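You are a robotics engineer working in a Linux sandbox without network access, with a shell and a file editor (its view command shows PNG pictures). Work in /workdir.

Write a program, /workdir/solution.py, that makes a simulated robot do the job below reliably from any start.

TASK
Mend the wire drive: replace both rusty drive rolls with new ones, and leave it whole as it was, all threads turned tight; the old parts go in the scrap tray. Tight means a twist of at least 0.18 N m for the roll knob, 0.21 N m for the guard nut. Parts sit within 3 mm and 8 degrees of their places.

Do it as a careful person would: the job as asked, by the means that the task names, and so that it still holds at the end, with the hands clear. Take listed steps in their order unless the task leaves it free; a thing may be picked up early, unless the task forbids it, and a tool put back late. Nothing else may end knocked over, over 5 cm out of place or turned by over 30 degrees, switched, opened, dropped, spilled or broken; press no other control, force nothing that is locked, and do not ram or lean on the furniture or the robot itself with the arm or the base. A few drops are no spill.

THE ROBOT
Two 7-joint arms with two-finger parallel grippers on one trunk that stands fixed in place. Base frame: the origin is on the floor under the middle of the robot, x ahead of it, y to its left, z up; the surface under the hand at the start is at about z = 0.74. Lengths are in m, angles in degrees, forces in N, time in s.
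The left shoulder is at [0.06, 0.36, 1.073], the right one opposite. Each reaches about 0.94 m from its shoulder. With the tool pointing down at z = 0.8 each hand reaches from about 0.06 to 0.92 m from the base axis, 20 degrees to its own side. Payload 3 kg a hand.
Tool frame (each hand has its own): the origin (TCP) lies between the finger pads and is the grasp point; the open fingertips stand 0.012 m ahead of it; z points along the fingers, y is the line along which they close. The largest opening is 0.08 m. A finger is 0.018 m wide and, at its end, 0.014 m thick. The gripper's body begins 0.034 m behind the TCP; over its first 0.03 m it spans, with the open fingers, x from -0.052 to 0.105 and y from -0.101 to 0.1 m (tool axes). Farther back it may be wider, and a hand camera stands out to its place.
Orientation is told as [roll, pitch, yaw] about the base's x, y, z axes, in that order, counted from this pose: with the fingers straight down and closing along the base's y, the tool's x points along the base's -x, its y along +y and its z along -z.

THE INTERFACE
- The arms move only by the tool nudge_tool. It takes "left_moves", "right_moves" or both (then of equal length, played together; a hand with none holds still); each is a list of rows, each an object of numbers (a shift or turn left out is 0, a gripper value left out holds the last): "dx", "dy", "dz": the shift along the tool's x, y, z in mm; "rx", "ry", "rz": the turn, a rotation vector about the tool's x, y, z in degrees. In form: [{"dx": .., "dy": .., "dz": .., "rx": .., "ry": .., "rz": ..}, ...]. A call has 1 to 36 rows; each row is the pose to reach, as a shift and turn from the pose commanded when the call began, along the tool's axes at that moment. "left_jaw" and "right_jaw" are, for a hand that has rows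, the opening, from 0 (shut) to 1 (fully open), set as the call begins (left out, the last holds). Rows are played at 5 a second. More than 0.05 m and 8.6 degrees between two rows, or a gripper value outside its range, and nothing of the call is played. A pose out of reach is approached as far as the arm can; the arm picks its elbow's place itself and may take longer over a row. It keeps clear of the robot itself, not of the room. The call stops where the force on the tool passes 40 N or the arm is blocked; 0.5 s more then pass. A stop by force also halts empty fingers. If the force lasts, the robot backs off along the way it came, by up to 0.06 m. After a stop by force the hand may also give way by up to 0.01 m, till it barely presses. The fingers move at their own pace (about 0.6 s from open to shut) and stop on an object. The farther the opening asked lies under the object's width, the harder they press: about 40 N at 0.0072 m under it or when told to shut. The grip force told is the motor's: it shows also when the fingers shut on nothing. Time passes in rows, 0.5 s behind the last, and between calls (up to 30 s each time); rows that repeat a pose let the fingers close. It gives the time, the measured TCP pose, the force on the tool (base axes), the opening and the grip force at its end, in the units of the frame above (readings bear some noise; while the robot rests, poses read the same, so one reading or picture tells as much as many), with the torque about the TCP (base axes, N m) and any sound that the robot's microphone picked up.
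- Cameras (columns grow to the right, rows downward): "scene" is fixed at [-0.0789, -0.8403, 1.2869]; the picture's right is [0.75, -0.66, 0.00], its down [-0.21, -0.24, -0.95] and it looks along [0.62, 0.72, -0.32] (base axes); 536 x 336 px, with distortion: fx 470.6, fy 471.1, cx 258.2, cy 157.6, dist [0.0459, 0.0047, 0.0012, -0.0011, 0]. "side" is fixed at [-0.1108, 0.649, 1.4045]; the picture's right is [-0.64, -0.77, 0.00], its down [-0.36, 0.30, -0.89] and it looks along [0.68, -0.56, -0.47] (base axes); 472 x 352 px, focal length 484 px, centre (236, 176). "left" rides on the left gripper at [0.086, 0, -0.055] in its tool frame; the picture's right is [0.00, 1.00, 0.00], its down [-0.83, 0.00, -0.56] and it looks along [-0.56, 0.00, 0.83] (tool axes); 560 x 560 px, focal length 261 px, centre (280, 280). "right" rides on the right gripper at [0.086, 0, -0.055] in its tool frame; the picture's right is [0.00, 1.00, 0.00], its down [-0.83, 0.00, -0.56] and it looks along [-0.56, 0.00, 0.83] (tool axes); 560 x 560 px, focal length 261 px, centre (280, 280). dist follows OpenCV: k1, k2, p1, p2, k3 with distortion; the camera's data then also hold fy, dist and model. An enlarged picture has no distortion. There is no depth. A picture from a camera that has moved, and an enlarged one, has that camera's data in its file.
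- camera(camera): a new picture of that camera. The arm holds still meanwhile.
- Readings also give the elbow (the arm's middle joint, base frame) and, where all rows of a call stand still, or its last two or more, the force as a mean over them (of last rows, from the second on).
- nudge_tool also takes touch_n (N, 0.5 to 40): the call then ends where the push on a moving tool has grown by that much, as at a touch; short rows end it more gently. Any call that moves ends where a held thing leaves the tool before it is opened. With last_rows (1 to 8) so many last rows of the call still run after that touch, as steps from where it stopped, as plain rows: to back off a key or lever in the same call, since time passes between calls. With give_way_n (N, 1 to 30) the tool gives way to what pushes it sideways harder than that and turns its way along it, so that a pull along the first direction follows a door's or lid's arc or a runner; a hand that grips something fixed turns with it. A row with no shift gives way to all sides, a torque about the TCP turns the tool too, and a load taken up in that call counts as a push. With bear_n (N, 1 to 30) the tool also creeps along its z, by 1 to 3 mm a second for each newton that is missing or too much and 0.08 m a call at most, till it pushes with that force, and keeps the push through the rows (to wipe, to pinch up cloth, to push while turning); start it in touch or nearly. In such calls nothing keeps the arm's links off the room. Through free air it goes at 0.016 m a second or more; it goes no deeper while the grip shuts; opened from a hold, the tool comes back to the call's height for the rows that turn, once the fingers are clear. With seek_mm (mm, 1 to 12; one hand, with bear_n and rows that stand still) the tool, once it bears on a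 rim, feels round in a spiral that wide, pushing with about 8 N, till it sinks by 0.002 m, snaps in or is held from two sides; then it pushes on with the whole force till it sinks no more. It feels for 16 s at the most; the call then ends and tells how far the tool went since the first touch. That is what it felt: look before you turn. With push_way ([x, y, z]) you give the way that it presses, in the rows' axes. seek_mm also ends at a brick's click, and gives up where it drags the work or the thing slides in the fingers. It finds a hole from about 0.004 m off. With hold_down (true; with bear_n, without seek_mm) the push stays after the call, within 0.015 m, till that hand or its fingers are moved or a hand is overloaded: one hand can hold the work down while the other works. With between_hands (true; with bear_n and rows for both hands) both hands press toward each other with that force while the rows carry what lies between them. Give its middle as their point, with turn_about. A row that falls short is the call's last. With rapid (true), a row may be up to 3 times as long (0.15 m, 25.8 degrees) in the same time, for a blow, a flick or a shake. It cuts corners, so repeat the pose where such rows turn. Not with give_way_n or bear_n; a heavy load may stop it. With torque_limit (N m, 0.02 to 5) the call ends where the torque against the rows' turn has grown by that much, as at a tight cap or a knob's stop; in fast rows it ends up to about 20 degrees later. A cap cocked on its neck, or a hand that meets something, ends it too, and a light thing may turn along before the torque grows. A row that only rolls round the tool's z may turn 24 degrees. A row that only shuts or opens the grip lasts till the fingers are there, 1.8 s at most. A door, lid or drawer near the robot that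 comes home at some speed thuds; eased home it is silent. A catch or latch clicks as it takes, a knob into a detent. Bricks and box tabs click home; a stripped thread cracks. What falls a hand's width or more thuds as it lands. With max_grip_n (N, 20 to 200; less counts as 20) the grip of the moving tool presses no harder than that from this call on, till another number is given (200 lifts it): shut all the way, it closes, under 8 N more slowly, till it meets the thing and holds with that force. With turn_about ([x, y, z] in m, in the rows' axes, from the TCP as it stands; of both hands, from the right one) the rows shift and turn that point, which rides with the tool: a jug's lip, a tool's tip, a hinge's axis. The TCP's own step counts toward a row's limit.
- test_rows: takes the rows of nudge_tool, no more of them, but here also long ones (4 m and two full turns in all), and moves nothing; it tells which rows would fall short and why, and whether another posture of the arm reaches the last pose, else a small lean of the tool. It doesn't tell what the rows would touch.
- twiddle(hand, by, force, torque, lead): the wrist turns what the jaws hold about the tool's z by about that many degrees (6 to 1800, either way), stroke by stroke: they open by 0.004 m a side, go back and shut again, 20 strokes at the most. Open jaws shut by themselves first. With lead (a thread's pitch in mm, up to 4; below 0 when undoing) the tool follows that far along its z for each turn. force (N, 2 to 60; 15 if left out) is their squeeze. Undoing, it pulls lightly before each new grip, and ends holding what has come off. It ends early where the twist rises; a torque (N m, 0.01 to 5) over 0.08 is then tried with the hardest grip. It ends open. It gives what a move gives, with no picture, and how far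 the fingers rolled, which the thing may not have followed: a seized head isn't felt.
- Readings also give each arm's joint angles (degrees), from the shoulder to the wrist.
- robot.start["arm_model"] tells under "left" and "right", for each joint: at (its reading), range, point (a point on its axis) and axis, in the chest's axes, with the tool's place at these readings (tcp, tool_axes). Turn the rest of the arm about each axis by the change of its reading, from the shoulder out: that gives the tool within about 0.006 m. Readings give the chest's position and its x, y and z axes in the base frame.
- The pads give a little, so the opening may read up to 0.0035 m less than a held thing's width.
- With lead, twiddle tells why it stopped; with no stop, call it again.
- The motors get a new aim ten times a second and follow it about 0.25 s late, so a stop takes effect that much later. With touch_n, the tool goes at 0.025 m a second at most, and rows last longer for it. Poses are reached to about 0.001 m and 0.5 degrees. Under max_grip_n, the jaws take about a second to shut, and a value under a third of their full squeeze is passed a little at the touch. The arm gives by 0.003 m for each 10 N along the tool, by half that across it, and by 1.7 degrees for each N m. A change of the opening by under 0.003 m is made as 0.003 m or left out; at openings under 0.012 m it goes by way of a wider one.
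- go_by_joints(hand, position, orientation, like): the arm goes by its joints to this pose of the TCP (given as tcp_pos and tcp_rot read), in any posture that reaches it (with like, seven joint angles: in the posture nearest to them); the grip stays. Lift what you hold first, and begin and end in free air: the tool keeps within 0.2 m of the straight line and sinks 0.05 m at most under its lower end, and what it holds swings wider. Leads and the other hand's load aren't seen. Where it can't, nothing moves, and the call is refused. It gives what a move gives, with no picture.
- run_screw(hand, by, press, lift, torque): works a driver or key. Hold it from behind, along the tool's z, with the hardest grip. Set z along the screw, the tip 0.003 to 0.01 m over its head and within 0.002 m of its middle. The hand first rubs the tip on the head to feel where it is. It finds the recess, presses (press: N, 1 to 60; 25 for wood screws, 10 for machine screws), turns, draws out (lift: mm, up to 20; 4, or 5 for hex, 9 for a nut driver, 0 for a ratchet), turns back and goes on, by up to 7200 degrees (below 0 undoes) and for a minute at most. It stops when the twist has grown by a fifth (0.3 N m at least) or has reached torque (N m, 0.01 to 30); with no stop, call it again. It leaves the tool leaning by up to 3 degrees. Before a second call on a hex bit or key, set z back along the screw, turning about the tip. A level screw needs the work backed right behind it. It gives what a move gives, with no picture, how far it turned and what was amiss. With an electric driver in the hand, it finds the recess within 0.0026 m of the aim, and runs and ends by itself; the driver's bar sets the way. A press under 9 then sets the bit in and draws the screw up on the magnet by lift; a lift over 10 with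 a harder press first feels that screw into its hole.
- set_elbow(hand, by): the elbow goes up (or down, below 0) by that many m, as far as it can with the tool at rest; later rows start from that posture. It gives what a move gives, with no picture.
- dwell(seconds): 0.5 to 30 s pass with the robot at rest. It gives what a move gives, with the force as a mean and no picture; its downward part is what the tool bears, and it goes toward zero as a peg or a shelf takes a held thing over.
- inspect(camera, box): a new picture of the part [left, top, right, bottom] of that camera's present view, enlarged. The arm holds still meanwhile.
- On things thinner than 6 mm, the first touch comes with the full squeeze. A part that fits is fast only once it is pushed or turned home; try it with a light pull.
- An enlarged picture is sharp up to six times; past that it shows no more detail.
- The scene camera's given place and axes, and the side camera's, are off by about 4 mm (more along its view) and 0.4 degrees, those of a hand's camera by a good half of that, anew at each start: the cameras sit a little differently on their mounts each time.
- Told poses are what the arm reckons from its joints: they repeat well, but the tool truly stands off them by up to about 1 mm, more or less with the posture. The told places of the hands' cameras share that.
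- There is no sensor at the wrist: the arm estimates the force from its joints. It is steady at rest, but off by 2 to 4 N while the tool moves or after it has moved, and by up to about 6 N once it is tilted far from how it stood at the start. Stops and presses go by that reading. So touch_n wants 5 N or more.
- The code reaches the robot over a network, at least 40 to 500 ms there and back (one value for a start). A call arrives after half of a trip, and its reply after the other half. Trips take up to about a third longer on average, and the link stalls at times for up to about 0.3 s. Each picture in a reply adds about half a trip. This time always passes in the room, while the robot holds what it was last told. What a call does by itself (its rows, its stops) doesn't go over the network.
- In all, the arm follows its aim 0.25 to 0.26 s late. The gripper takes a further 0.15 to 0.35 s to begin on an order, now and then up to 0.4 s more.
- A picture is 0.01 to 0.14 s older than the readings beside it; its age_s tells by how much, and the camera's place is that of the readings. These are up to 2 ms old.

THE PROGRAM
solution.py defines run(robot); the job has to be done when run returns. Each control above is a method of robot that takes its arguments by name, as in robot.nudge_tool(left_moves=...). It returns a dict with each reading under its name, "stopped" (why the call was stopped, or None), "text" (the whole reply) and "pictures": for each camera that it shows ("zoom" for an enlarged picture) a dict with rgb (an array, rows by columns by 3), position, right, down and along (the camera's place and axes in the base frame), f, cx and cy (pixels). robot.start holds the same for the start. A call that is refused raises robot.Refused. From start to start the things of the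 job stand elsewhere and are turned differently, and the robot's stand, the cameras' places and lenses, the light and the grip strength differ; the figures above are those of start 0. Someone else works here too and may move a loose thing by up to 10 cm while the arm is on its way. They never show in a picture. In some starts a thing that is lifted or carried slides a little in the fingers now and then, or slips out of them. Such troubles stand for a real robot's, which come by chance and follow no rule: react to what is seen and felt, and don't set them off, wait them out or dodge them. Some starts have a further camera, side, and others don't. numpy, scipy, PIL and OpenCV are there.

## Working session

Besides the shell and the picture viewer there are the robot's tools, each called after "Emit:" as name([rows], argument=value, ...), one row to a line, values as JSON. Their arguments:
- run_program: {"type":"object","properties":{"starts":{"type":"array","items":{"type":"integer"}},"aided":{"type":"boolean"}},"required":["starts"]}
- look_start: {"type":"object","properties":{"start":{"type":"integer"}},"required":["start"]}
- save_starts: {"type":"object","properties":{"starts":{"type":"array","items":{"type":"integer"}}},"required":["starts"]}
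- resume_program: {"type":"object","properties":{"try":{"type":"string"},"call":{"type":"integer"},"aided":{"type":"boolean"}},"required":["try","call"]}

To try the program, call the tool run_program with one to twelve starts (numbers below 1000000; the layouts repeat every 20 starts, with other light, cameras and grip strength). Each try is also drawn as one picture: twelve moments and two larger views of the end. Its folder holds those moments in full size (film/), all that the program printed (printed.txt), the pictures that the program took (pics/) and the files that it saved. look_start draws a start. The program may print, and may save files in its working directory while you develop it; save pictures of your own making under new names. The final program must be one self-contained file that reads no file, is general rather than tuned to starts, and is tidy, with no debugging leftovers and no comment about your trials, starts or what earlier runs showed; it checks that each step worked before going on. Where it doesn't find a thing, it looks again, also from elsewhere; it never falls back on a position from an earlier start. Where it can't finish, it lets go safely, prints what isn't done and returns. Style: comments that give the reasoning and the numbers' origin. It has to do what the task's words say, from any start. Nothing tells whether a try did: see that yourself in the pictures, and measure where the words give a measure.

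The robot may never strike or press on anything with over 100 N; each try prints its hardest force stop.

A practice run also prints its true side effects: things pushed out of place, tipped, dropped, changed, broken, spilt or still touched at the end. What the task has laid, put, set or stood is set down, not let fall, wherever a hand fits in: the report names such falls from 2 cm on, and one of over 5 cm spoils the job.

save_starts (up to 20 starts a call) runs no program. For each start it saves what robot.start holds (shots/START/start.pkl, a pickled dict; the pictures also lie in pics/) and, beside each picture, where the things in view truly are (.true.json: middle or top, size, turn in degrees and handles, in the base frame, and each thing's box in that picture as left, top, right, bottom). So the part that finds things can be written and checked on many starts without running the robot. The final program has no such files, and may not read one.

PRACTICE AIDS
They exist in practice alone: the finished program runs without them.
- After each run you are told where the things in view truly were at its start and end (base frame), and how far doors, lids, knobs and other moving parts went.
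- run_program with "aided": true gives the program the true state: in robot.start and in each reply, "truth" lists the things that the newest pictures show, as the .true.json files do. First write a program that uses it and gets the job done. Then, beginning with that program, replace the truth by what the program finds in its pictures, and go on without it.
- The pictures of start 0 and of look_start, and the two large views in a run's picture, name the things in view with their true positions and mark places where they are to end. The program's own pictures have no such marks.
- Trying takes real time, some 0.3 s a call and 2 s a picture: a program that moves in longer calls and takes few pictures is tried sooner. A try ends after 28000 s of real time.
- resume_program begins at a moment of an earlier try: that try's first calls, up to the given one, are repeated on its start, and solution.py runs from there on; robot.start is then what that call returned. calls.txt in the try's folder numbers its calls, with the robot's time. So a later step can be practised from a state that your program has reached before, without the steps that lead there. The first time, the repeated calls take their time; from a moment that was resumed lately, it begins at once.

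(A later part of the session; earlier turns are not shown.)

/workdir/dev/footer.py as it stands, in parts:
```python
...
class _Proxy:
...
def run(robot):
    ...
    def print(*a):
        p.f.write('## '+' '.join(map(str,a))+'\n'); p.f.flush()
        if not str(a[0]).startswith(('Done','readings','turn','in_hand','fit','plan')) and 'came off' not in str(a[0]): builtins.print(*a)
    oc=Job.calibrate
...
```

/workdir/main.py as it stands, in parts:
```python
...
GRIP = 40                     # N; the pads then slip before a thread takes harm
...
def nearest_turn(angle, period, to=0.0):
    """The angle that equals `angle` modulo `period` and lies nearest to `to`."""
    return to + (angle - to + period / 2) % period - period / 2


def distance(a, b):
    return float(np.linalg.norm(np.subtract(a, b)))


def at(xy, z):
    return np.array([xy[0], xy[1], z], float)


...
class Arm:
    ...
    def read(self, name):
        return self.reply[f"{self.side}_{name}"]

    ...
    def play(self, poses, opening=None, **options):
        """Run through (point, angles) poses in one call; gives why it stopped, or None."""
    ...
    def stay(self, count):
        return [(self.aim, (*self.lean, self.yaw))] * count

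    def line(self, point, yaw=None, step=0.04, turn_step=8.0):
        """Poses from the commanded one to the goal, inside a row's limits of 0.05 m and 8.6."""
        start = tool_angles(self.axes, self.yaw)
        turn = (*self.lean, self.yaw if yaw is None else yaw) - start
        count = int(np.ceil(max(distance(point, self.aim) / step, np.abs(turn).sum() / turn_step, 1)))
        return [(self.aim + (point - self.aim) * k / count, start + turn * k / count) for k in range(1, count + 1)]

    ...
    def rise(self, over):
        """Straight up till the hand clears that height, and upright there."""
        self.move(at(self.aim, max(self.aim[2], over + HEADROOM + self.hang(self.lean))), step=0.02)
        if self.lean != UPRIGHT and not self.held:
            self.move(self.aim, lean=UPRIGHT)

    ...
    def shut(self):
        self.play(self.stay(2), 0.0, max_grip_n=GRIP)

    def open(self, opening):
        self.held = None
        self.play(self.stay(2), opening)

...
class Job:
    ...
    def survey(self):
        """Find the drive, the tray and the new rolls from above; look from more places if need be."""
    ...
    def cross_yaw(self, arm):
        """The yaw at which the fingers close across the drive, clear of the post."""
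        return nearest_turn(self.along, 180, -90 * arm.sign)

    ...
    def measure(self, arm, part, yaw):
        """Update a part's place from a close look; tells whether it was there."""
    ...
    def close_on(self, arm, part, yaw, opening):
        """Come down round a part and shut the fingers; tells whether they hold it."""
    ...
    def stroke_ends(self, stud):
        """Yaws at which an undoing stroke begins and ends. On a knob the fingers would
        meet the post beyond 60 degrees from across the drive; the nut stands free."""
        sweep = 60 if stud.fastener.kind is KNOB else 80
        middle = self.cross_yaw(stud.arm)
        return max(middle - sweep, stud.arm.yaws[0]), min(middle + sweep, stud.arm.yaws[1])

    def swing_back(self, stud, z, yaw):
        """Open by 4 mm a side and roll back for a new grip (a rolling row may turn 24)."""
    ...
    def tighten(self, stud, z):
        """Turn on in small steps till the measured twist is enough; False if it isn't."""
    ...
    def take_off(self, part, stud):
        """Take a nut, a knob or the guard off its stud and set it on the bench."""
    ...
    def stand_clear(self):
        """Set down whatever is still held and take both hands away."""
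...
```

Emit:
run_program(starts=[13,22,23,32,34,36,37,39,44,47,58,60], aided=true)

```text
start 13: the program ran to its end; ended at 1099 s after 574 calls; force stops 0; side effects: none; picture: runs/030_start13/film.png
truly, at the start (base frame, m): new drive roll middle [0.701, 0.139, 0.747], turned -50.0 degrees; new drive roll middle [0.623, 0.067, 0.747], turned 82.0 degrees; roll guard middle [0.716, -0.105, 0.812], turned -90.0 degrees; guard nut middle [0.716, -0.105, 0.844], turned -90.0 degrees; rusty drive roll middle [0.716, -0.066, 0.803], turned -90.0 degrees; rusty drive roll middle [0.716, -0.144, 0.803], turned -90.0 degrees; scrap tray top [0.696, -0.33, 0.744], turned -90.0 degrees; star knob middle [0.646, -0.463, 0.753], turned -90.0 degrees; scrap tray middle [0.696, -0.33, 0.755], turned -90.0 degrees; stop pin middle [0.638, -0.536, 0.775], turned -90.0 degrees; stop pin middle [0.7, -0.536, 0.775], turned -90.0 degrees; star knob middle [0.736, -0.463, 0.753], turned -90.0 degrees; stop pin middle [0.638, -0.594, 0.775], turned -90.0 degrees; stop pin middle [0.7, -0.594, 0.775], turned -90.0 degrees; stop pin middle [0.762, -0.536, 0.775], turned -90.0 degrees
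truly, at the end (base frame, m): new drive roll middle [0.716, -0.065, 0.803], turned -90.0 degrees; new drive roll middle [0.716, -0.143, 0.803], turned 89.0 degrees; roll guard middle [0.716, -0.105, 0.812], turned -90.0 degrees; guard nut middle [0.716, -0.105, 0.844], turned -47.0 degrees; rusty drive roll middle [0.686, -0.355, 0.751], turned -89.0 degrees; rusty drive roll middle [0.685, -0.303, 0.751], turned -90.0 degrees; scrap tray top [0.696, -0.33, 0.744], turned -90.0 degrees; stop pin middle [0.638, -0.594, 0.775], turned -90.0 degrees; stop pin middle [0.638, -0.536, 0.775], turned -90.0 degrees; star knob middle [0.646, -0.463, 0.753], turned -90.0 degrees; stop pin middle [0.7, -0.594, 0.775], turned -90.0 degrees; stop pin middle [0.7, -0.536, 0.775], turned -90.0 degrees
The roll knob on the left shaft is tight: 0.41 N m.
The roll knob on the right shaft is tight: 0.39 N m.
The guard nut on the post is tight: 0.37 N m.
real 1120

start 22: the program ran to its end; ended at 1139 s after 549 calls; force stops 0; side effects: none; picture: runs/030_start22/film.png
truly, at the start (base frame, m): new drive roll middle [0.517, -0.011, 0.747], turned 3.0 degrees; new drive roll middle [0.677, 0.234, 0.747], turned 9.0 degrees; roll guard middle [0.666, -0.005, 0.812], turned -90.0 degrees; guard nut middle [0.666, -0.005, 0.844], turned -90.0 degrees; rusty drive roll middle [0.666, 0.034, 0.803], turned -90.0 degrees; rusty drive roll middle [0.666, -0.044, 0.803], turned -90.0 degrees; scrap tray top [0.646, -0.23, 0.744], turned -90.0 degrees; star knob middle [0.596, -0.363, 0.753], turned -90.0 degrees; stop pin middle [0.588, -0.436, 0.775], turned -90.0 degrees; scrap tray middle [0.646, -0.23, 0.755], turned -90.0 degrees; stop pin middle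 [0.65, -0.436, 0.775], turned -90.0 degrees; star knob middle [0.686, -0.363, 0.753], turned -90.0 degrees; stop pin middle [0.712, -0.436, 0.775], turned -90.0 degrees; stop pin middle [0.588, -0.494, 0.775], turned -90.0 degrees; stop pin middle [0.65, -0.494, 0.775], turned -90.0 degrees; stop pin middle [0.774, -0.436, 0.775], turned -90.0 degrees
truly, at the end (base frame, m): new drive roll middle [0.666, -0.044, 0.803], turned 89.0 degrees; new drive roll middle [0.666, 0.034, 0.803], turned -1.0 degrees; roll guard middle [0.666, -0.006, 0.812], turned -91.0 degrees; guard nut middle [0.666, -0.005, 0.844], turned -41.0 degrees; rusty drive roll middle [0.636, -0.255, 0.751], turned -89.0 degrees; rusty drive roll middle [0.636, -0.203, 0.751], turned -89.0 degrees; scrap tray top [0.646, -0.23, 0.744], turned -90.0 degrees; stop pin middle [0.588, -0.494, 0.775], turned -90.0 degrees; stop pin middle [0.588, -0.436, 0.775], turned -90.0 degrees; stop pin middle [0.65, -0.494, 0.775], turned -90.0 degrees; stop pin middle [0.65, -0.436, 0.775], turned -90.0 degrees; star knob middle [0.596, -0.363, 0.753], turned -90.0 degrees
The roll knob on the left shaft is tight: 0.38 N m.
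The roll knob on the right shaft is tight: 0.33 N m.
The guard nut on the post is tight: 0.43 N m.
real 1093

start 23: the program ran to its end; ended at 1006 s after 503 calls; force stops 0; side effects: none; picture: runs/030_start23/film.png
truly, at the start (base frame, m): new drive roll middle [0.47, 0.163, 0.747], turned -19.0 degrees; new drive roll middle [0.556, -0.002, 0.747], turned -168.0 degrees; roll guard middle [0.666, -0.005, 0.812], turned -90.0 degrees; guard nut middle [0.666, -0.005, 0.844], turned -90.0 degrees; rusty drive roll middle [0.666, 0.034, 0.803], turned -90.0 degrees; rusty drive roll middle [0.666, -0.044, 0.803], turned -90.0 degrees; scrap tray top [0.646, -0.23, 0.744], turned -90.0 degrees; scrap tray middle [0.646, -0.23, 0.755], turned -90.0 degrees; star knob middle [0.596, -0.363, 0.753], turned -90.0 degrees; stop pin middle [0.588, -0.436, 0.775], turned -90.0 degrees; star knob middle [0.686, -0.363, 0.753], turned -90.0 degrees; stop pin middle [0.65, -0.436, 0.775], turned -90.0 degrees; stop pin middle [0.588, -0.494, 0.775], turned -90.0 degrees; stop pin middle [0.712, -0.436, 0.775], turned -90.0 degrees; stop pin middle [0.65, -0.494, 0.775], turned -90.0 degrees
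truly, at the end (base frame, m): new drive roll middle [0.666, 0.034, 0.803], turned 0.0 degrees; new drive roll middle [0.666, -0.044, 0.803], turned -91.0 degrees; roll guard middle [0.666, -0.004, 0.812], turned -90.0 degrees; guard nut middle [0.666, -0.005, 0.844], turned -61.0 degrees; rusty drive roll middle [0.664, -0.245, 0.751], turned -91.0 degrees; rusty drive roll middle [0.635, -0.204, 0.751], turned -86.0 degrees; scrap tray top [0.646, -0.23, 0.744], turned -90.0 degrees; stop pin middle [0.588, -0.494, 0.775], turned -90.0 degrees; stop pin middle [0.588, -0.436, 0.775], turned -90.0 degrees; stop pin middle [0.65, -0.494, 0.775], turned -90.0 degrees; stop pin middle [0.65, -0.436, 0.775], turned -90.0 degrees; star knob middle [0.596, -0.363, 0.753], turned -90.0 degrees
The roll knob on the left shaft is tight: 0.35 N m.
The roll knob on the right shaft is tight: 0.40 N m.
The guard nut on the post is tight: 0.44 N m.
real 989

start 32: the program ran to its end; ended at 1005 s after 524 calls; force stops 0; side effects: none; picture: runs/030_start32/film.png
truly, at the start (base frame, m): new drive roll middle [0.586, -0.019, 0.747], turned -77.0 degrees; new drive roll middle [0.565, 0.147, 0.747], turned -77.0 degrees; roll guard middle [0.766, -0.005, 0.812], turned -90.0 degrees; guard nut middle [0.766, -0.005, 0.844], turned -90.0 degrees; rusty drive roll middle [0.766, 0.034, 0.803], turned -90.0 degrees; rusty drive roll middle [0.766, -0.044, 0.803], turned -90.0 degrees; scrap tray top [0.746, -0.23, 0.744], turned -90.0 degrees; star knob middle [0.696, -0.363, 0.753], turned -90.0 degrees; stop pin middle [0.688, -0.436, 0.775], turned -90.0 degrees; scrap tray middle [0.746, -0.23, 0.755], turned -90.0 degrees; stop pin middle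 [0.75, -0.436, 0.775], turned -90.0 degrees; stop pin middle [0.688, -0.494, 0.775], turned -90.0 degrees; star knob middle [0.786, -0.363, 0.753], turned -90.0 degrees; stop pin middle [0.75, -0.494, 0.775], turned -90.0 degrees; stop pin middle [0.812, -0.436, 0.775], turned -90.0 degrees
truly, at the end (base frame, m): new drive roll middle [0.766, -0.044, 0.803], turned -91.0 degrees; new drive roll middle [0.766, 0.034, 0.803], turned -90.0 degrees; roll guard middle [0.766, -0.004, 0.812], turned -90.0 degrees; guard nut middle [0.766, -0.005, 0.844], turned -42.0 degrees; rusty drive roll middle [0.735, -0.256, 0.751], turned -89.0 degrees; rusty drive roll middle [0.736, -0.202, 0.751], turned -89.0 degrees; scrap tray top [0.746, -0.23, 0.744], turned -90.0 degrees; stop pin middle [0.688, -0.494, 0.775], turned -90.0 degrees
The roll knob on the left shaft is tight: 0.38 N m.
The roll knob on the right shaft is tight: 0.38 N m.
The guard nut on the post is tight: 0.43 N m.
real 928

start 34: the program ran to its end; ended at 990 s after 520 calls; force stops 0; side effects: none; picture: runs/030_start34/film.png
truly, at the start (base frame, m): new drive roll middle [0.712, 0.2, 0.747], turned -143.0 degrees; new drive roll middle [0.544, 0.084, 0.747], turned -3.0 degrees; roll guard middle [0.666, -0.005, 0.812], turned -90.0 degrees; guard nut middle [0.666, -0.005, 0.844], turned -90.0 degrees; rusty drive roll middle [0.666, 0.034, 0.803], turned -90.0 degrees; rusty drive roll middle [0.666, -0.044, 0.803], turned -90.0 degrees; scrap tray top [0.646, -0.23, 0.744], turned -90.0 degrees; scrap tray middle [0.646, -0.23, 0.755], turned -90.0 degrees; star knob middle [0.596, -0.363, 0.753], turned -90.0 degrees; star knob middle [0.686, -0.363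, 0.753], turned -90.0 degrees; stop pin middle [0.588, -0.436, 0.775], turned -90.0 degrees; stop pin middle [0.65, -0.436, 0.775], turned -90.0 degrees; stop pin middle [0.712, -0.436, 0.775], turned -90.0 degrees; stop pin middle [0.588, -0.494, 0.775], turned -90.0 degrees; stop pin middle [0.65, -0.494, 0.775], turned -90.0 degrees; stop pin middle [0.774, -0.436, 0.775], turned -90.0 degrees
truly, at the end (base frame, m): new drive roll middle [0.666, 0.034, 0.803], turned 179.0 degrees; new drive roll middle [0.666, -0.044, 0.803], turned -91.0 degrees; roll guard middle [0.665, -0.005, 0.812], turned -90.0 degrees; guard nut middle [0.666, -0.005, 0.844], turned -53.0 degrees; rusty drive roll middle [0.635, -0.253, 0.751], turned -89.0 degrees; rusty drive roll middle [0.635, -0.203, 0.751], turned -89.0 degrees; scrap tray top [0.646, -0.23, 0.744], turned -90.0 degrees; stop pin middle [0.588, -0.494, 0.775], turned -90.0 degrees; stop pin middle [0.588, -0.436, 0.775], turned -90.0 degrees; stop pin middle [0.65, -0.494, 0.775], turned -90.0 degrees; stop pin middle [0.65, -0.436, 0.775], turned -90.0 degrees; star knob middle [0.596, -0.363, 0.753], turned -90.0 degrees
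The roll knob on the left shaft is tight: 0.38 N m.
Trying again, for the roll knob slipped out of the right hand.
The roll knob on the right shaft is tight: 0.45 N m.
The guard nut on the post is tight: 0.47 N m.
real 973

start 36: the program ran to its end; ended at 1119 s after 554 calls; force stops 0; side effects: none; picture: runs/030_start36/film.png
truly, at the start (base frame, m): new drive roll middle [0.736, 0.131, 0.747], turned 66.0 degrees; new drive roll middle [0.638, 0.06, 0.747], turned 71.0 degrees; roll guard middle [0.766, -0.105, 0.812], turned -90.0 degrees; guard nut middle [0.766, -0.105, 0.844], turned -90.0 degrees; rusty drive roll middle [0.766, -0.066, 0.803], turned -90.0 degrees; rusty drive roll middle [0.766, -0.144, 0.803], turned -90.0 degrees; scrap tray top [0.746, -0.33, 0.744], turned -90.0 degrees; scrap tray middle [0.746, -0.33, 0.755], turned -90.0 degrees; star knob middle [0.696, -0.463, 0.753], turned -90.0 degrees; stop pin middle [0.688, -0.536, 0.775], turned -90.0 degrees; star knob middle [0.786, -0.463, 0.753], turned -90.0 degrees
truly, at the end (base frame, m): new drive roll middle [0.766, -0.066, 0.803], turned 89.0 degrees; new drive roll middle [0.766, -0.144, 0.803], turned -1.0 degrees; roll guard middle [0.767, -0.104, 0.812], turned -90.0 degrees; guard nut middle [0.766, -0.105, 0.844], turned -28.0 degrees; rusty drive roll middle [0.735, -0.335, 0.751], turned -90.0 degrees; rusty drive roll middle [0.783, -0.322, 0.751], turned -159.0 degrees; scrap tray top [0.746, -0.33, 0.744], turned -90.0 degrees; stop pin middle [0.688, -0.594, 0.775], turned -90.0 degrees; stop pin middle [0.688, -0.536, 0.775], turned -90.0 degrees
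The roll knob on the left shaft is tight: 0.42 N m.
The roll knob on the right shaft is tight: 0.38 N m.
The guard nut on the post is tight: 0.46 N m.
real 1149

start 37: the program ran to its end; ended at 924 s after 475 calls; force stops 0; side effects: none; picture: runs/030_start37/film.png
truly, at the start (base frame, m): new drive roll middle [0.586, -0.087, 0.747], turned 123.0 degrees; new drive roll middle [0.623, 0.048, 0.747], turned 26.0 degrees; roll guard middle [0.716, -0.055, 0.812], turned -90.0 degrees; guard nut middle [0.716, -0.055, 0.844], turned -90.0 degrees; rusty drive roll middle [0.716, -0.016, 0.803], turned -90.0 degrees; rusty drive roll middle [0.716, -0.094, 0.803], turned -90.0 degrees; scrap tray top [0.696, -0.28, 0.744], turned -90.0 degrees; star knob middle [0.646, -0.413, 0.753], turned -90.0 degrees; scrap tray middle [0.696, -0.28, 0.755], turned -90.0 degrees; stop pin middle [0.638, -0.486, 0.775], turned -90.0 degrees; stop pin middle [0.7, -0.486, 0.775], turned -90.0 degrees; star knob middle [0.736, -0.413, 0.753], turned -90.0 degrees; stop pin middle [0.638, -0.544, 0.775], turned -90.0 degrees; stop pin middle [0.762, -0.486, 0.775], turned -90.0 degrees; stop pin middle [0.7, -0.544, 0.775], turned -90.0 degrees; stop pin middle [0.762, -0.544, 0.775], turned -90.0 degrees
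truly, at the end (base frame, m): new drive roll middle [0.716, -0.093, 0.803], turned 179.0 degrees; new drive roll middle [0.716, -0.016, 0.803], turned 89.0 degrees; roll guard middle [0.717, -0.054, 0.812], turned -90.0 degrees; guard nut middle [0.716, -0.055, 0.844], turned -60.0 degrees; rusty drive roll middle [0.686, -0.304, 0.751], turned -89.0 degrees; rusty drive roll middle [0.685, -0.253, 0.751], turned -89.0 degrees; scrap tray top [0.696, -0.28, 0.744], turned -90.0 degrees; stop pin middle [0.638, -0.544, 0.775], turned -90.0 degrees; stop pin middle [0.638, -0.486, 0.775], turned -90.0 degrees; stop pin middle [0.7, -0.544, 0.775], turned -90.0 degrees
The roll knob on the left shaft is tight: 0.44 N m.
The roll knob on the right shaft is tight: 0.42 N m.
Trying again, for the guard nut slipped out of the right hand.
The guard nut on the post is tight: 0.46 N m.
real 917

start 39: the program ran to its end; ended at 1197 s after 546 calls; force stops 0; side effects: none; picture: runs/030_start39/film.png
truly, at the start (base frame, m): new drive roll middle [0.534, 0.172, 0.747], turned 120.0 degrees; new drive roll middle [0.678, 0.162, 0.747], turned 99.0 degrees; roll guard middle [0.666, -0.005, 0.812], turned -90.0 degrees; guard nut middle [0.666, -0.005, 0.844], turned -90.0 degrees; rusty drive roll middle [0.666, 0.034, 0.803], turned -90.0 degrees; rusty drive roll middle [0.666, -0.044, 0.803], turned -90.0 degrees; scrap tray top [0.646, -0.23, 0.744], turned -90.0 degrees; star knob middle [0.596, -0.363, 0.753], turned -90.0 degrees; stop pin middle [0.588, -0.436, 0.775], turned -90.0 degrees; scrap tray middle [0.646, -0.23, 0.755], turned -90.0 degrees; stop pin middle [0.65, -0.436, 0.775], turned -90.0 degrees; stop pin middle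 [0.588, -0.494, 0.775], turned -90.0 degrees; star knob middle [0.686, -0.363, 0.753], turned -90.0 degrees
truly, at the end (base frame, m): new drive roll middle [0.666, 0.034, 0.803], turned 90.0 degrees; new drive roll middle [0.666, -0.044, 0.803], turned 90.0 degrees; roll guard middle [0.667, -0.004, 0.812], turned -90.0 degrees; guard nut middle [0.666, -0.005, 0.844], turned -56.0 degrees; rusty drive roll middle [0.636, -0.256, 0.751], turned -89.0 degrees; rusty drive roll middle [0.635, -0.203, 0.751], turned -90.0 degrees; scrap tray top [0.646, -0.23, 0.744], turned -90.0 degrees; stop pin middle [0.588, -0.494, 0.775], turned -90.0 degrees; stop pin middle [0.588, -0.436, 0.775], turned -90.0 degrees; stop pin middle [0.65, -0.494, 0.775], turned -90.0 degrees; stop pin middle [0.65, -0.436, 0.775], turned -90.0 degrees; star knob middle [0.596, -0.363, 0.753], turned -90.0 degrees
The roll knob on the left shaft is tight: 0.36 N m.
The roll knob on the right shaft is tight: 0.42 N m.
The guard nut on the post is tight: 0.45 N m.
real 1162

start 44: the program ran to its end; ended at 959 s after 481 calls; force stops 0; side effects: none; picture: runs/030_start44/film.png
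truly, at the start (base frame, m): new drive roll middle [0.698, 0.306, 0.747], turned -70.0 degrees; new drive roll middle [0.603, 0.275, 0.747], turned -63.0 degrees; roll guard middle [0.716, 0.095, 0.812], turned -90.0 degrees; guard nut middle [0.716, 0.095, 0.844], turned -90.0 degrees; rusty drive roll middle [0.716, 0.134, 0.803], turned -90.0 degrees; rusty drive roll middle [0.716, 0.056, 0.803], turned -90.0 degrees; scrap tray top [0.696, -0.13, 0.744], turned -90.0 degrees; stop pin middle [0.638, -0.336, 0.775], turned -90.0 degrees; star knob middle [0.646, -0.263, 0.753], turned -90.0 degrees; stop pin middle [0.7, -0.336, 0.775], turned -90.0 degrees; scrap tray middle [0.696, -0.13, 0.755], turned -90.0 degrees; star knob middle [0.736, -0.263, 0.753], turned -90.0 degrees; stop pin middle [0.638, -0.394, 0.775], turned -90.0 degrees; stop pin middle [0.762, -0.336, 0.775], turned -90.0 degrees; stop pin middle [0.7, -0.394, 0.775], turned -90.0 degrees; stop pin middle [0.762, -0.394, 0.775], turned -90.0 degrees
truly, at the end (base frame, m): new drive roll middle [0.716, 0.134, 0.803], turned -90.0 degrees; new drive roll middle [0.716, 0.056, 0.803], turned -90.0 degrees; roll guard middle [0.717, 0.096, 0.812], turned -90.0 degrees; guard nut middle [0.716, 0.095, 0.844], turned -41.0 degrees; rusty drive roll middle [0.684, -0.156, 0.751], turned -90.0 degrees; rusty drive roll middle [0.684, -0.103, 0.751], turned -91.0 degrees; scrap tray top [0.696, -0.13, 0.744], turned -90.0 degrees; stop pin middle [0.638, -0.394, 0.775], turned -90.0 degrees
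The roll knob on the left shaft is tight: 0.41 N m.
The roll knob on the right shaft is tight: 0.39 N m.
The guard nut on the post is tight: 0.46 N m.
real 909

start 47: the program ran to its end; ended at 1075 s after 492 calls; force stops 0; side effects: none; picture: runs/030_start47/film.png
truly, at the start (base frame, m): new drive roll middle [0.777, 0.15, 0.747], turned 8.0 degrees; new drive roll middle [0.692, 0.121, 0.747], turned -151.0 degrees; roll guard middle [0.766, -0.055, 0.812], turned -90.0 degrees; guard nut middle [0.766, -0.055, 0.844], turned -90.0 degrees; rusty drive roll middle [0.766, -0.016, 0.803], turned -90.0 degrees; rusty drive roll middle [0.766, -0.094, 0.803], turned -90.0 degrees; scrap tray top [0.746, -0.28, 0.744], turned -90.0 degrees
truly, at the end (base frame, m): new drive roll middle [0.766, -0.016, 0.803], turned -1.0 degrees; new drive roll middle [0.766, -0.094, 0.803], turned 179.0 degrees; roll guard middle [0.766, -0.056, 0.812], turned -90.0 degrees; guard nut middle [0.766, -0.055, 0.844], turned -34.0 degrees; rusty drive roll middle [0.776, -0.309, 0.751], turned -88.0 degrees; rusty drive roll middle [0.735, -0.252, 0.751], turned -89.0 degrees; scrap tray top [0.746, -0.28, 0.744], turned -90.0 degrees; stop pin middle [0.688, -0.544, 0.775], turned -90.0 degrees; stop pin middle [0.688, -0.486, 0.775], turned -90.0 degrees
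The roll knob on the left shaft is tight: 0.38 N m.
The roll knob on the right shaft is tight: 0.45 N m.
The guard nut on the post is tight: 0.48 N m.
real 1052

start 58: the program ran to its end; ended at 1069 s after 469 calls; force stops 0; side effects: none; picture: runs/030_start58/film.png
truly, at the start (base frame, m): new drive roll middle [0.538, 0.087, 0.747], turned 64.0 degrees; new drive roll middle [0.666, 0.343, 0.747], turned 37.0 degrees; roll guard middle [0.666, 0.095, 0.812], turned -90.0 degrees; guard nut middle [0.666, 0.095, 0.844], turned -90.0 degrees; rusty drive roll middle [0.666, 0.134, 0.803], turned -90.0 degrees; rusty drive roll middle [0.666, 0.056, 0.803], turned -90.0 degrees; scrap tray top [0.646, -0.13, 0.744], turned -90.0 degrees; star knob middle [0.596, -0.263, 0.753], turned -90.0 degrees; stop pin middle [0.588, -0.336, 0.775], turned -90.0 degrees; stop pin middle [0.65, -0.336, 0.775], turned -90.0 degrees; scrap tray middle [0.646, -0.13, 0.755], turned -90.0 degrees; star knob middle [0.686, -0.263, 0.753], turned -90.0 degrees; stop pin middle [0.588, -0.394, 0.775], turned -90.0 degrees; stop pin middle [0.712, -0.336, 0.775], turned -90.0 degrees; stop pin middle [0.65, -0.394, 0.775], turned -90.0 degrees; stop pin middle [0.712, -0.394, 0.775], turned -90.0 degrees
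truly, at the end (base frame, m): new drive roll middle [0.666, 0.056, 0.803], turned 91.0 degrees; new drive roll middle [0.666, 0.134, 0.803], turned 1.0 degrees; roll guard middle [0.666, 0.095, 0.812], turned -89.0 degrees; guard nut middle [0.666, 0.095, 0.844], turned -46.0 degrees; rusty drive roll middle [0.634, -0.157, 0.751], turned -91.0 degrees; rusty drive roll middle [0.633, -0.105, 0.751], turned -91.0 degrees; scrap tray top [0.646, -0.13, 0.744], turned -90.0 degrees; stop pin middle [0.588, -0.394, 0.775], turned -90.0 degrees; stop pin middle [0.588, -0.336, 0.775], turned -90.0 degrees
The roll knob on the left shaft is tight: 0.48 N m.
The roll knob on the right shaft is tight: 0.39 N m.
The guard nut on the post is tight: 0.46 N m.
real 1046

start 60: the program ran to its end; ended at 1018 s after 524 calls; force stops 0; side effects: none; picture: runs/030_start60/film.png
truly, at the start (base frame, m): new drive roll middle [0.664, 0.159, 0.747], turned -159.0 degrees; new drive roll middle [0.504, 0.092, 0.747], turned 149.0 degrees; roll guard middle [0.716, -0.005, 0.812], turned -90.0 degrees; guard nut middle [0.716, -0.005, 0.844], turned -90.0 degrees; rusty drive roll middle [0.716, 0.034, 0.803], turned -90.0 degrees; rusty drive roll middle [0.716, -0.044, 0.803], turned -90.0 degrees; scrap tray top [0.696, -0.23, 0.744], turned -90.0 degrees; scrap tray middle [0.696, -0.23, 0.755], turned -90.0 degrees; star knob middle [0.646, -0.363, 0.753], turned -90.0 degrees; stop pin middle [0.638, -0.436, 0.775], turned -90.0 degrees; stop pin middle [0.7, -0.436, 0.775], turned -90.0 degrees; star knob middle [0.736, -0.363, 0.753], turned -90.0 degrees; stop pin middle [0.638, -0.494, 0.775], turned -90.0 degrees; stop pin middle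 [0.762, -0.436, 0.775], turned -90.0 degrees; stop pin middle [0.7, -0.494, 0.775], turned -90.0 degrees
truly, at the end (base frame, m): new drive roll middle [0.716, -0.044, 0.803], turned 179.0 degrees; new drive roll middle [0.716, 0.035, 0.803], turned 179.0 degrees; roll guard middle [0.716, -0.006, 0.812], turned -91.0 degrees; guard nut middle [0.716, -0.005, 0.844], turned -23.0 degrees; rusty drive roll middle [0.684, -0.254, 0.751], turned -89.0 degrees; rusty drive roll middle [0.684, -0.203, 0.751], turned -90.0 degrees; scrap tray top [0.696, -0.23, 0.744], turned -90.0 degrees; stop pin middle [0.638, -0.494, 0.775], turned -90.0 degrees; stop pin middle [0.638, -0.436, 0.775], turned -90.0 degrees
The roll knob on the left shaft is tight: 0.33 N m.
The roll knob on the right shaft is tight: 0.46 N m.
The guard nut on the post is tight: 0.42 N m.
real 1092
```

```bash
cd /workdir; for r in runs/030*; do echo "== $r: $(grep -E '^## (Trying|The .* (does not|binds)|fit |plan|turns|measure .* False)' $r/log.txt | sed -E 's/## //; s/does not look straight.*/CROOKED/; s/^(fit [a-z ]+) \[.*/\1/; s/plan.*/plan/; s/Trying again, for the//; s/ \[.*//; s/turns //' | tr '\n' '|')"; done; grep -h "^## readings" runs/030_start22/log.txt runs/030_start60/log.txt | cut -c1-220
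```

```text
== runs/030_start13: 6.14|6.15|6.25|
== runs/030_start22: 6.36|measure roll knob False|fit roll knob|fit roll knob|6.36|6.25|
== runs/030_start23: 6.36|6.36|6.24|
== runs/030_start32: measure new roll False|fit new roll|fit new roll|6.17|6.36|6.06|
== runs/030_start34: 6.34| roll knob slipped out of the right hand.|fit roll knob|fit roll knob|fit roll knob|6.36|6.24|
== runs/030_start36: measure new roll False|fit new roll|fit new roll|6.36|6.35|6.01|
== runs/030_start37: 6.36|6.36| guard nut slipped out of the right hand.|fit guard nut|6.13|
== runs/030_start39: fit new roll|plan|fit new roll|6.36|6.06|6.15|
== runs/030_start44: 6.11|6.09|6.09|
== runs/030_start47: 6.13|6.36|6.14|
== runs/030_start58: 6.14|6.18|6.25|
== runs/030_start60: 6.36|6.36|6.24|
## readings [0.1  0.21 0.41 0.41 0.26 0.29 0.29 0.18 0.21 0.18 0.1  0.18 0.22 0.5
## readings [ 0.55  0.23  0.19  0.03  0.04 -0.02  0.04  0.33  0.55  0.19  0.25  0.25
## readings [0.16 0.11 0.4  0.54 0.66]
## readings [ 0.4   0.34  0.24  0.22  0.15  0.19  0.15  0.13  0.01  0.19  0.41  0.42
## readings [ 0.63  0.31  0.23  0.18  0.33  0.19  0.25  0.15  0.14  0.4   0.35  0.25
## readings [0.61 0.58 0.48]
```

View /workdir/runs/030_start13/film.png

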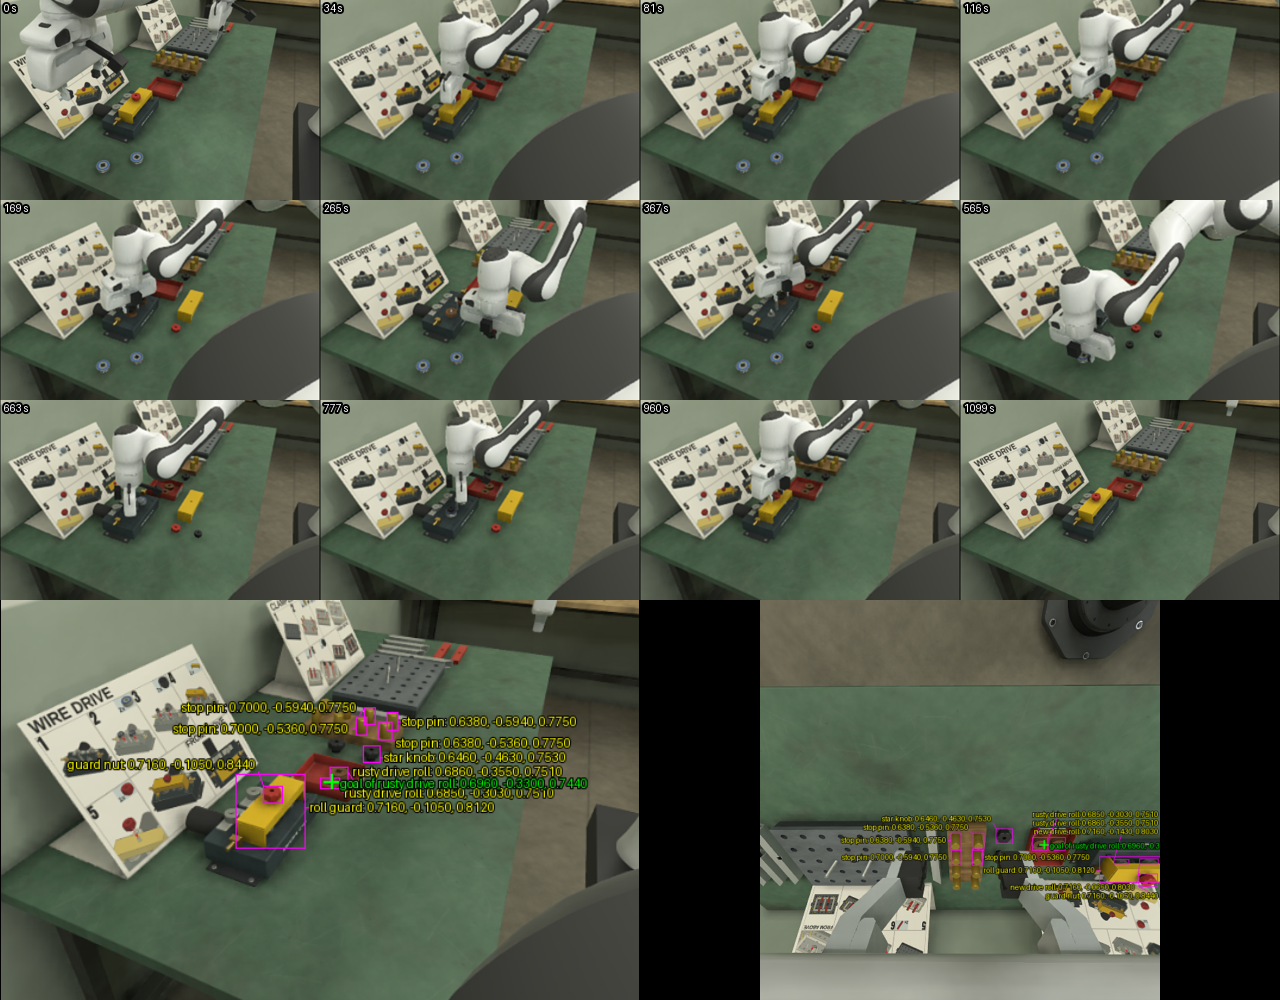

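```bash
cd /workdir; cat dev/x_twist.py | head -50; for r in 030_start37 030_start60; do grep -E "guard_nut" runs/$r/log.txt | sed -E 's/^([0-9]+) [0-9]+s . ([a-z_/<>]+) .* r[^ ]*,([^ ,]*) F[^ ]* (Tz[^ ]*) .*<guard_nut ([^>]*)>.*/\1 \2 \3 \4 \5/' | tail -42 | cut -c1-90 | awk 'NR<=8 || NR>26'; done; python - <<'E'
import glob,re,numpy as np
for f in sorted(glob.glob('/workdir/runs/030*/log.txt')):
    t=open(f).read()
    for m in re.finditer(r'## readings \[([^\]]*)\]\n(## The (\w+ \w+))?',t):
        r=np.array(m.group(1).split(),float); print(f.split('/')[-2][4:],m.group(3),len(r),'mean %.2f'%r[1:].mean(),end=' | ')
    print()
E
```

```text
def crank(job,stud,grip,total,step=3,limit=2.5):
    arm,part=stud.arm,stud.fastener
    end,begin=job.stroke_ends(stud)
    job.close_on(arm,part,begin,part.kind.width+.01)
    p=at(part.xy,part.top+part.kind.grip)
    arm.open(part.kind.width+.008)
    arm.play(arm.line(p,begin-6)); rest=arm.twist(2)
    arm.play([(arm.aim,arm.yaw)]*2,0.0,max_grip_n=grip)
    out=[]
    for k in range(int(total/step)):
        arm.play([(p,arm.yaw-step)]); t=arm.read('wrist_torque')[2]-rest
        out.append('%.2f'%t)
        if 'heard' in arm.reply['text']: out.append('HEARD'); break
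        if t>limit: break
    out.append('dwell %.2f'%(arm.twist(3)-rest))
    print(part.kind.name,grip,'force',arm.read('grasp_force'),' '.join(out))
    arm.open(part.kind.width+.008); arm.move(at(arm.aim,part.top+.03))
def run(robot):
    job=Job(robot); job.survey()
    if abs(robot.start['left_tcp_pos'][0]-.5202)<.0005:
        stud=job.post
    else:
        job.take_off_fastener(job.post); job.take_off_guard(); stud=job.shafts[0]
    job.measure(stud.arm,stud.fastener,job.cross_yaw(stud.arm))
    crank(job,stud,40,90); crank(job,stud,200,100); crank(job,stud,200,100)
43 step/un/unscrew 170.0 Tz-0.02 716,-55,849 y-105 t0
45 step/un/unscrew 169.6 Tz0.12 716,-55,849 y56 t0
47 step/un/unscrew 169.8 Tz0.03 716,-55,850 y-144 t0
49 step/un/unscrew 169.6 Tz-0.01 716,-55,851 y16 t0
51 step/un/unscrew 169.6 Tz-0.02 716,-55,851 y177 t0
53 step/un/unscrew 169.5 Tz0.03 716,-54,854 y-24 t0
54 un/unscrew/lifts_off 169.3 Tz0.02 716,-54,858 y-24 t0
55 travel/move/<genexpr> 169.3 Tz-0.02 716,-54,892 y-24 t0
440 persist/step/thread_on 9.0 Tz0.07 716,-55,850 y-147 t0
441 step/thread_on/swing_back 169.4 Tz-0.02 716,-55,850 y-148 t0
442 persist/step/thread_on 8.9 Tz-0.07 716,-55,849 y53 t0
444 persist/step/thread_on 8.7 Tz0.10 716,-55,849 y-107 t0
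446 persist/step/thread_on 8.8 Tz-0.01 716,-55,848 y93 t0
447 step/thread_on/swing_back 169.4 Tz-0.16 716,-55,848 y92 t0
448 persist/step/thread_on 8.8 Tz-0.06 716,-55,848 y-68 t0
450 persist/step/thread_on 9.0 Tz0.09 716,-55,847 y132 t0
452 persist/step/thread_on 8.7 Tz0.03 716,-55,846 y-28 t0
454 persist/step/thread_on 8.7 Tz0.00 716,-55,846 y173 t0
456 persist/step/thread_on 9.0 Tz-0.04 716,-55,845 y13 t0
458 persist/step/thread_on 8.5 Tz0.06 716,-55,845 y-148 t0
460 persist/step/thread_on 8.6 Tz0.02 716,-55,844 y53 t0
461 step/thread_on/swing_back 169.4 Tz-0.08 716,-55,844 y52 t0
462 persist/step/thread_on 46.6 Tz-0.49 716,-55,844 y-58 t0
466 step/thread_on/tighten 161.5 Tz0.63 716,-55,844 y-60 t0
31 step/un/unscrew 170.2 Tz-0.17 716,-5,846 y33 t0
33 step/un/unscrew 169.4 Tz0.02 716,-5,846 y-168 t0
34 un/unscrew/swing_back 9.5 Tz0.04 716,-5,846 y-167 t0
35 step/un/unscrew 169.7 Tz-0.12 716,-5,847 y-7 t0
37 step/un/unscrew 169.8 Tz-0.08 716,-5,847 y154 t0
39 step/un/unscrew 170.2 Tz-0.12 716,-5,848 y-46 t0
41 step/un/unscrew 170.1 Tz-0.11 716,-5,848 y115 t0
43 step/un/unscrew 170.0 Tz-0.02 716,-5,849 y-85 t0
483 step/thread_on/slide_on 169.6 Tz0.02 716,-5,851 y12 t0
484 persist/step/thread_on 9.1 Tz-0.02 716,-5,851 y-148 t0
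487 persist/step/thread_on 9.1 Tz-0.01 716,-5,850 y52 t0
489 persist/step/thread_on 9.0 Tz-0.06 716,-5,850 y-107 t0
491 persist/step/thread_on 9.1 Tz-0.08 716,-5,849 y93 t0
493 persist/step/thread_on 8.7 Tz-0.05 716,-5,849 y-67 t0
495 persist/step/thread_on 8.7 Tz-0.16 716,-5,848 y133 t0
497 persist/step/thread_on 8.6 Tz0.00 716,-5,848 y-27 t0
499 persist/step/thread_on 8.7 Tz-0.07 716,-5,847 y173 t0
501 persist/step/thread_on 8.9 Tz0.04 716,-5,846 y14 t0
503 persist/step/thread_on 9.0 Tz-0.06 716,-5,846 y-145 t0
505 persist/step/thread_on 9.0 Tz-0.05 716,-5,845 y55 t0
507 persist/step/thread_on 8.9 Tz-0.02 716,-5,845 y-105 t0
509 persist/step/thread_on 8.9 Tz0.00 716,-5,844 y95 t0
511 persist/step/thread_on 9.6 Tz0.28 716,-5,844 y-22 t0
515 step/thread_on/tighten 161.0 Tz0.36 716,-5,844 y-23 t0
start13 roll knob 4 mean 0.36 | start13 None 37 mean 0.02 | start13 roll knob 3 mean 0.58 | start13 guard nut 51 mean 0.15 | 
start22 roll knob 16 mean 0.28 | start22 roll knob 37 mean 0.14 | start22 guard nut 5 mean 0.43 | 
start23 roll knob 37 mean 0.10 | start23 roll knob 6 mean 0.34 | start23 guard nut 3 mean 0.52 | 
start32 roll knob 6 mean 0.33 | start32 roll knob 6 mean 0.32 | start32 guard nut 6 mean 0.41 | 
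start34 roll knob 7 mean 0.33 | start34 roll knob 4 mean 0.50 | start34 guard nut 20 mean 0.24 | 
start36 roll knob 32 mean 0.15 | start36 roll knob 6 mean 0.31 | start36 guard nut 9 mean 0.30 | 
start37 roll knob 4 mean 0.43 | start37 roll knob 4 mean 0.48 | start37 guard nut 4 mean 0.42 | 
start39 roll knob 37 mean 0.24 | start39 roll knob 7 mean 0.39 | start39 guard nut 10 mean 0.30 | 
start44 roll knob 4 mean 0.45 | start44 roll knob 6 mean 0.30 | start44 guard nut 4 mean 0.53 | 
start47 roll knob 5 mean 0.38 | start47 roll knob 4 mean 0.55 | start47 guard nut 4 mean 0.50 | 
start58 roll knob 4 mean 0.53 | start58 roll knob 8 mean 0.30 | start58 guard nut 8 mean 0.32 | 
start60 roll knob 37 mean 0.21 | start60 roll knob 23 mean 0.28 | start60 guard nut 3 mean 0.53 | 
```

```bash
cd /workdir; cat > dev/x_phase.py <<'E'

def run(robot):
    job=Job(robot); job.survey(); rng=np.random.default_rng(1)
    def yaw_of(stud):
        r=robot.dwell(seconds=0.5); robot_t=r.get('truth',[])
        t=[t for t in robot_t if t['name']==stud.fastener.kind.name and distance(t['centre'][:2],stud.xy)<.01]
        return t[0]['yaw'] if t else np.nan
    def trial(stud,n):
        arm,part=stud.arm,stud.fastener; kind=part.kind
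        job.measure(arm,part,job.cross_yaw(arm)); stud.xy=part.xy
        y0=yaw_of(stud); out=[]
        end,begin=job.stroke_ends(stud); z=part.top+kind.grip
        job.close_on(arm,part,end,kind.width+.01)
        for k in range(n):
            if k: job.swing_back(stud,z,end); arm.shut()
            rest=[]
            a=rng.uniform(60,100); peak=[]
            for s in range(8):
                arm.play(arm.line(at(stud.xy,z),arm.yaw+2)); peak.append(arm.read('wrist_torque')[2])
            arm.play(arm.line(at(stud.xy,z+.0003),end+a,turn_step=21)); y1=yaw_of(stud)
            for i in range(3):
                job.swing_back(stud,z,begin)
                stopped=arm.play(arm.stay(2)+arm.line(at(stud.xy,z-.0005),end,turn_step=8),0.0,max_grip_n=GRIP,torque_limit=.3)
                y2=yaw_of(stud)
                if job.tighten(stud,z): break
            out.append('undo %.2f, %+.0f>%+.0f>%+.0f'%(min(np.convolve(peak,np.ones(2)/2,'valid')),*(nearest_turn(y-y0,360) for y in(y1,y2,yaw_of(stud)))))
        print('PHASE',kind.name,'F%.0f'%job.force,'; '.join(out))
        arm.rise(part.top)
    job.force=0
    trial(job.post,3)
    job.take_off(job.post.fastener,job.post); job.take_off(job.guard,job.post)
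    for s in job.shafts: trial(s,3)
    job.stand_clear()
E
cat main.py dev/x_phase.py dev/footer.py | sed "s/and 'came off' not in str(a\[0\])/and 'came off' not in str(a[0]) and 'is tight' not in str(a[0])/" > solution.py
```

```text
(no output)
```

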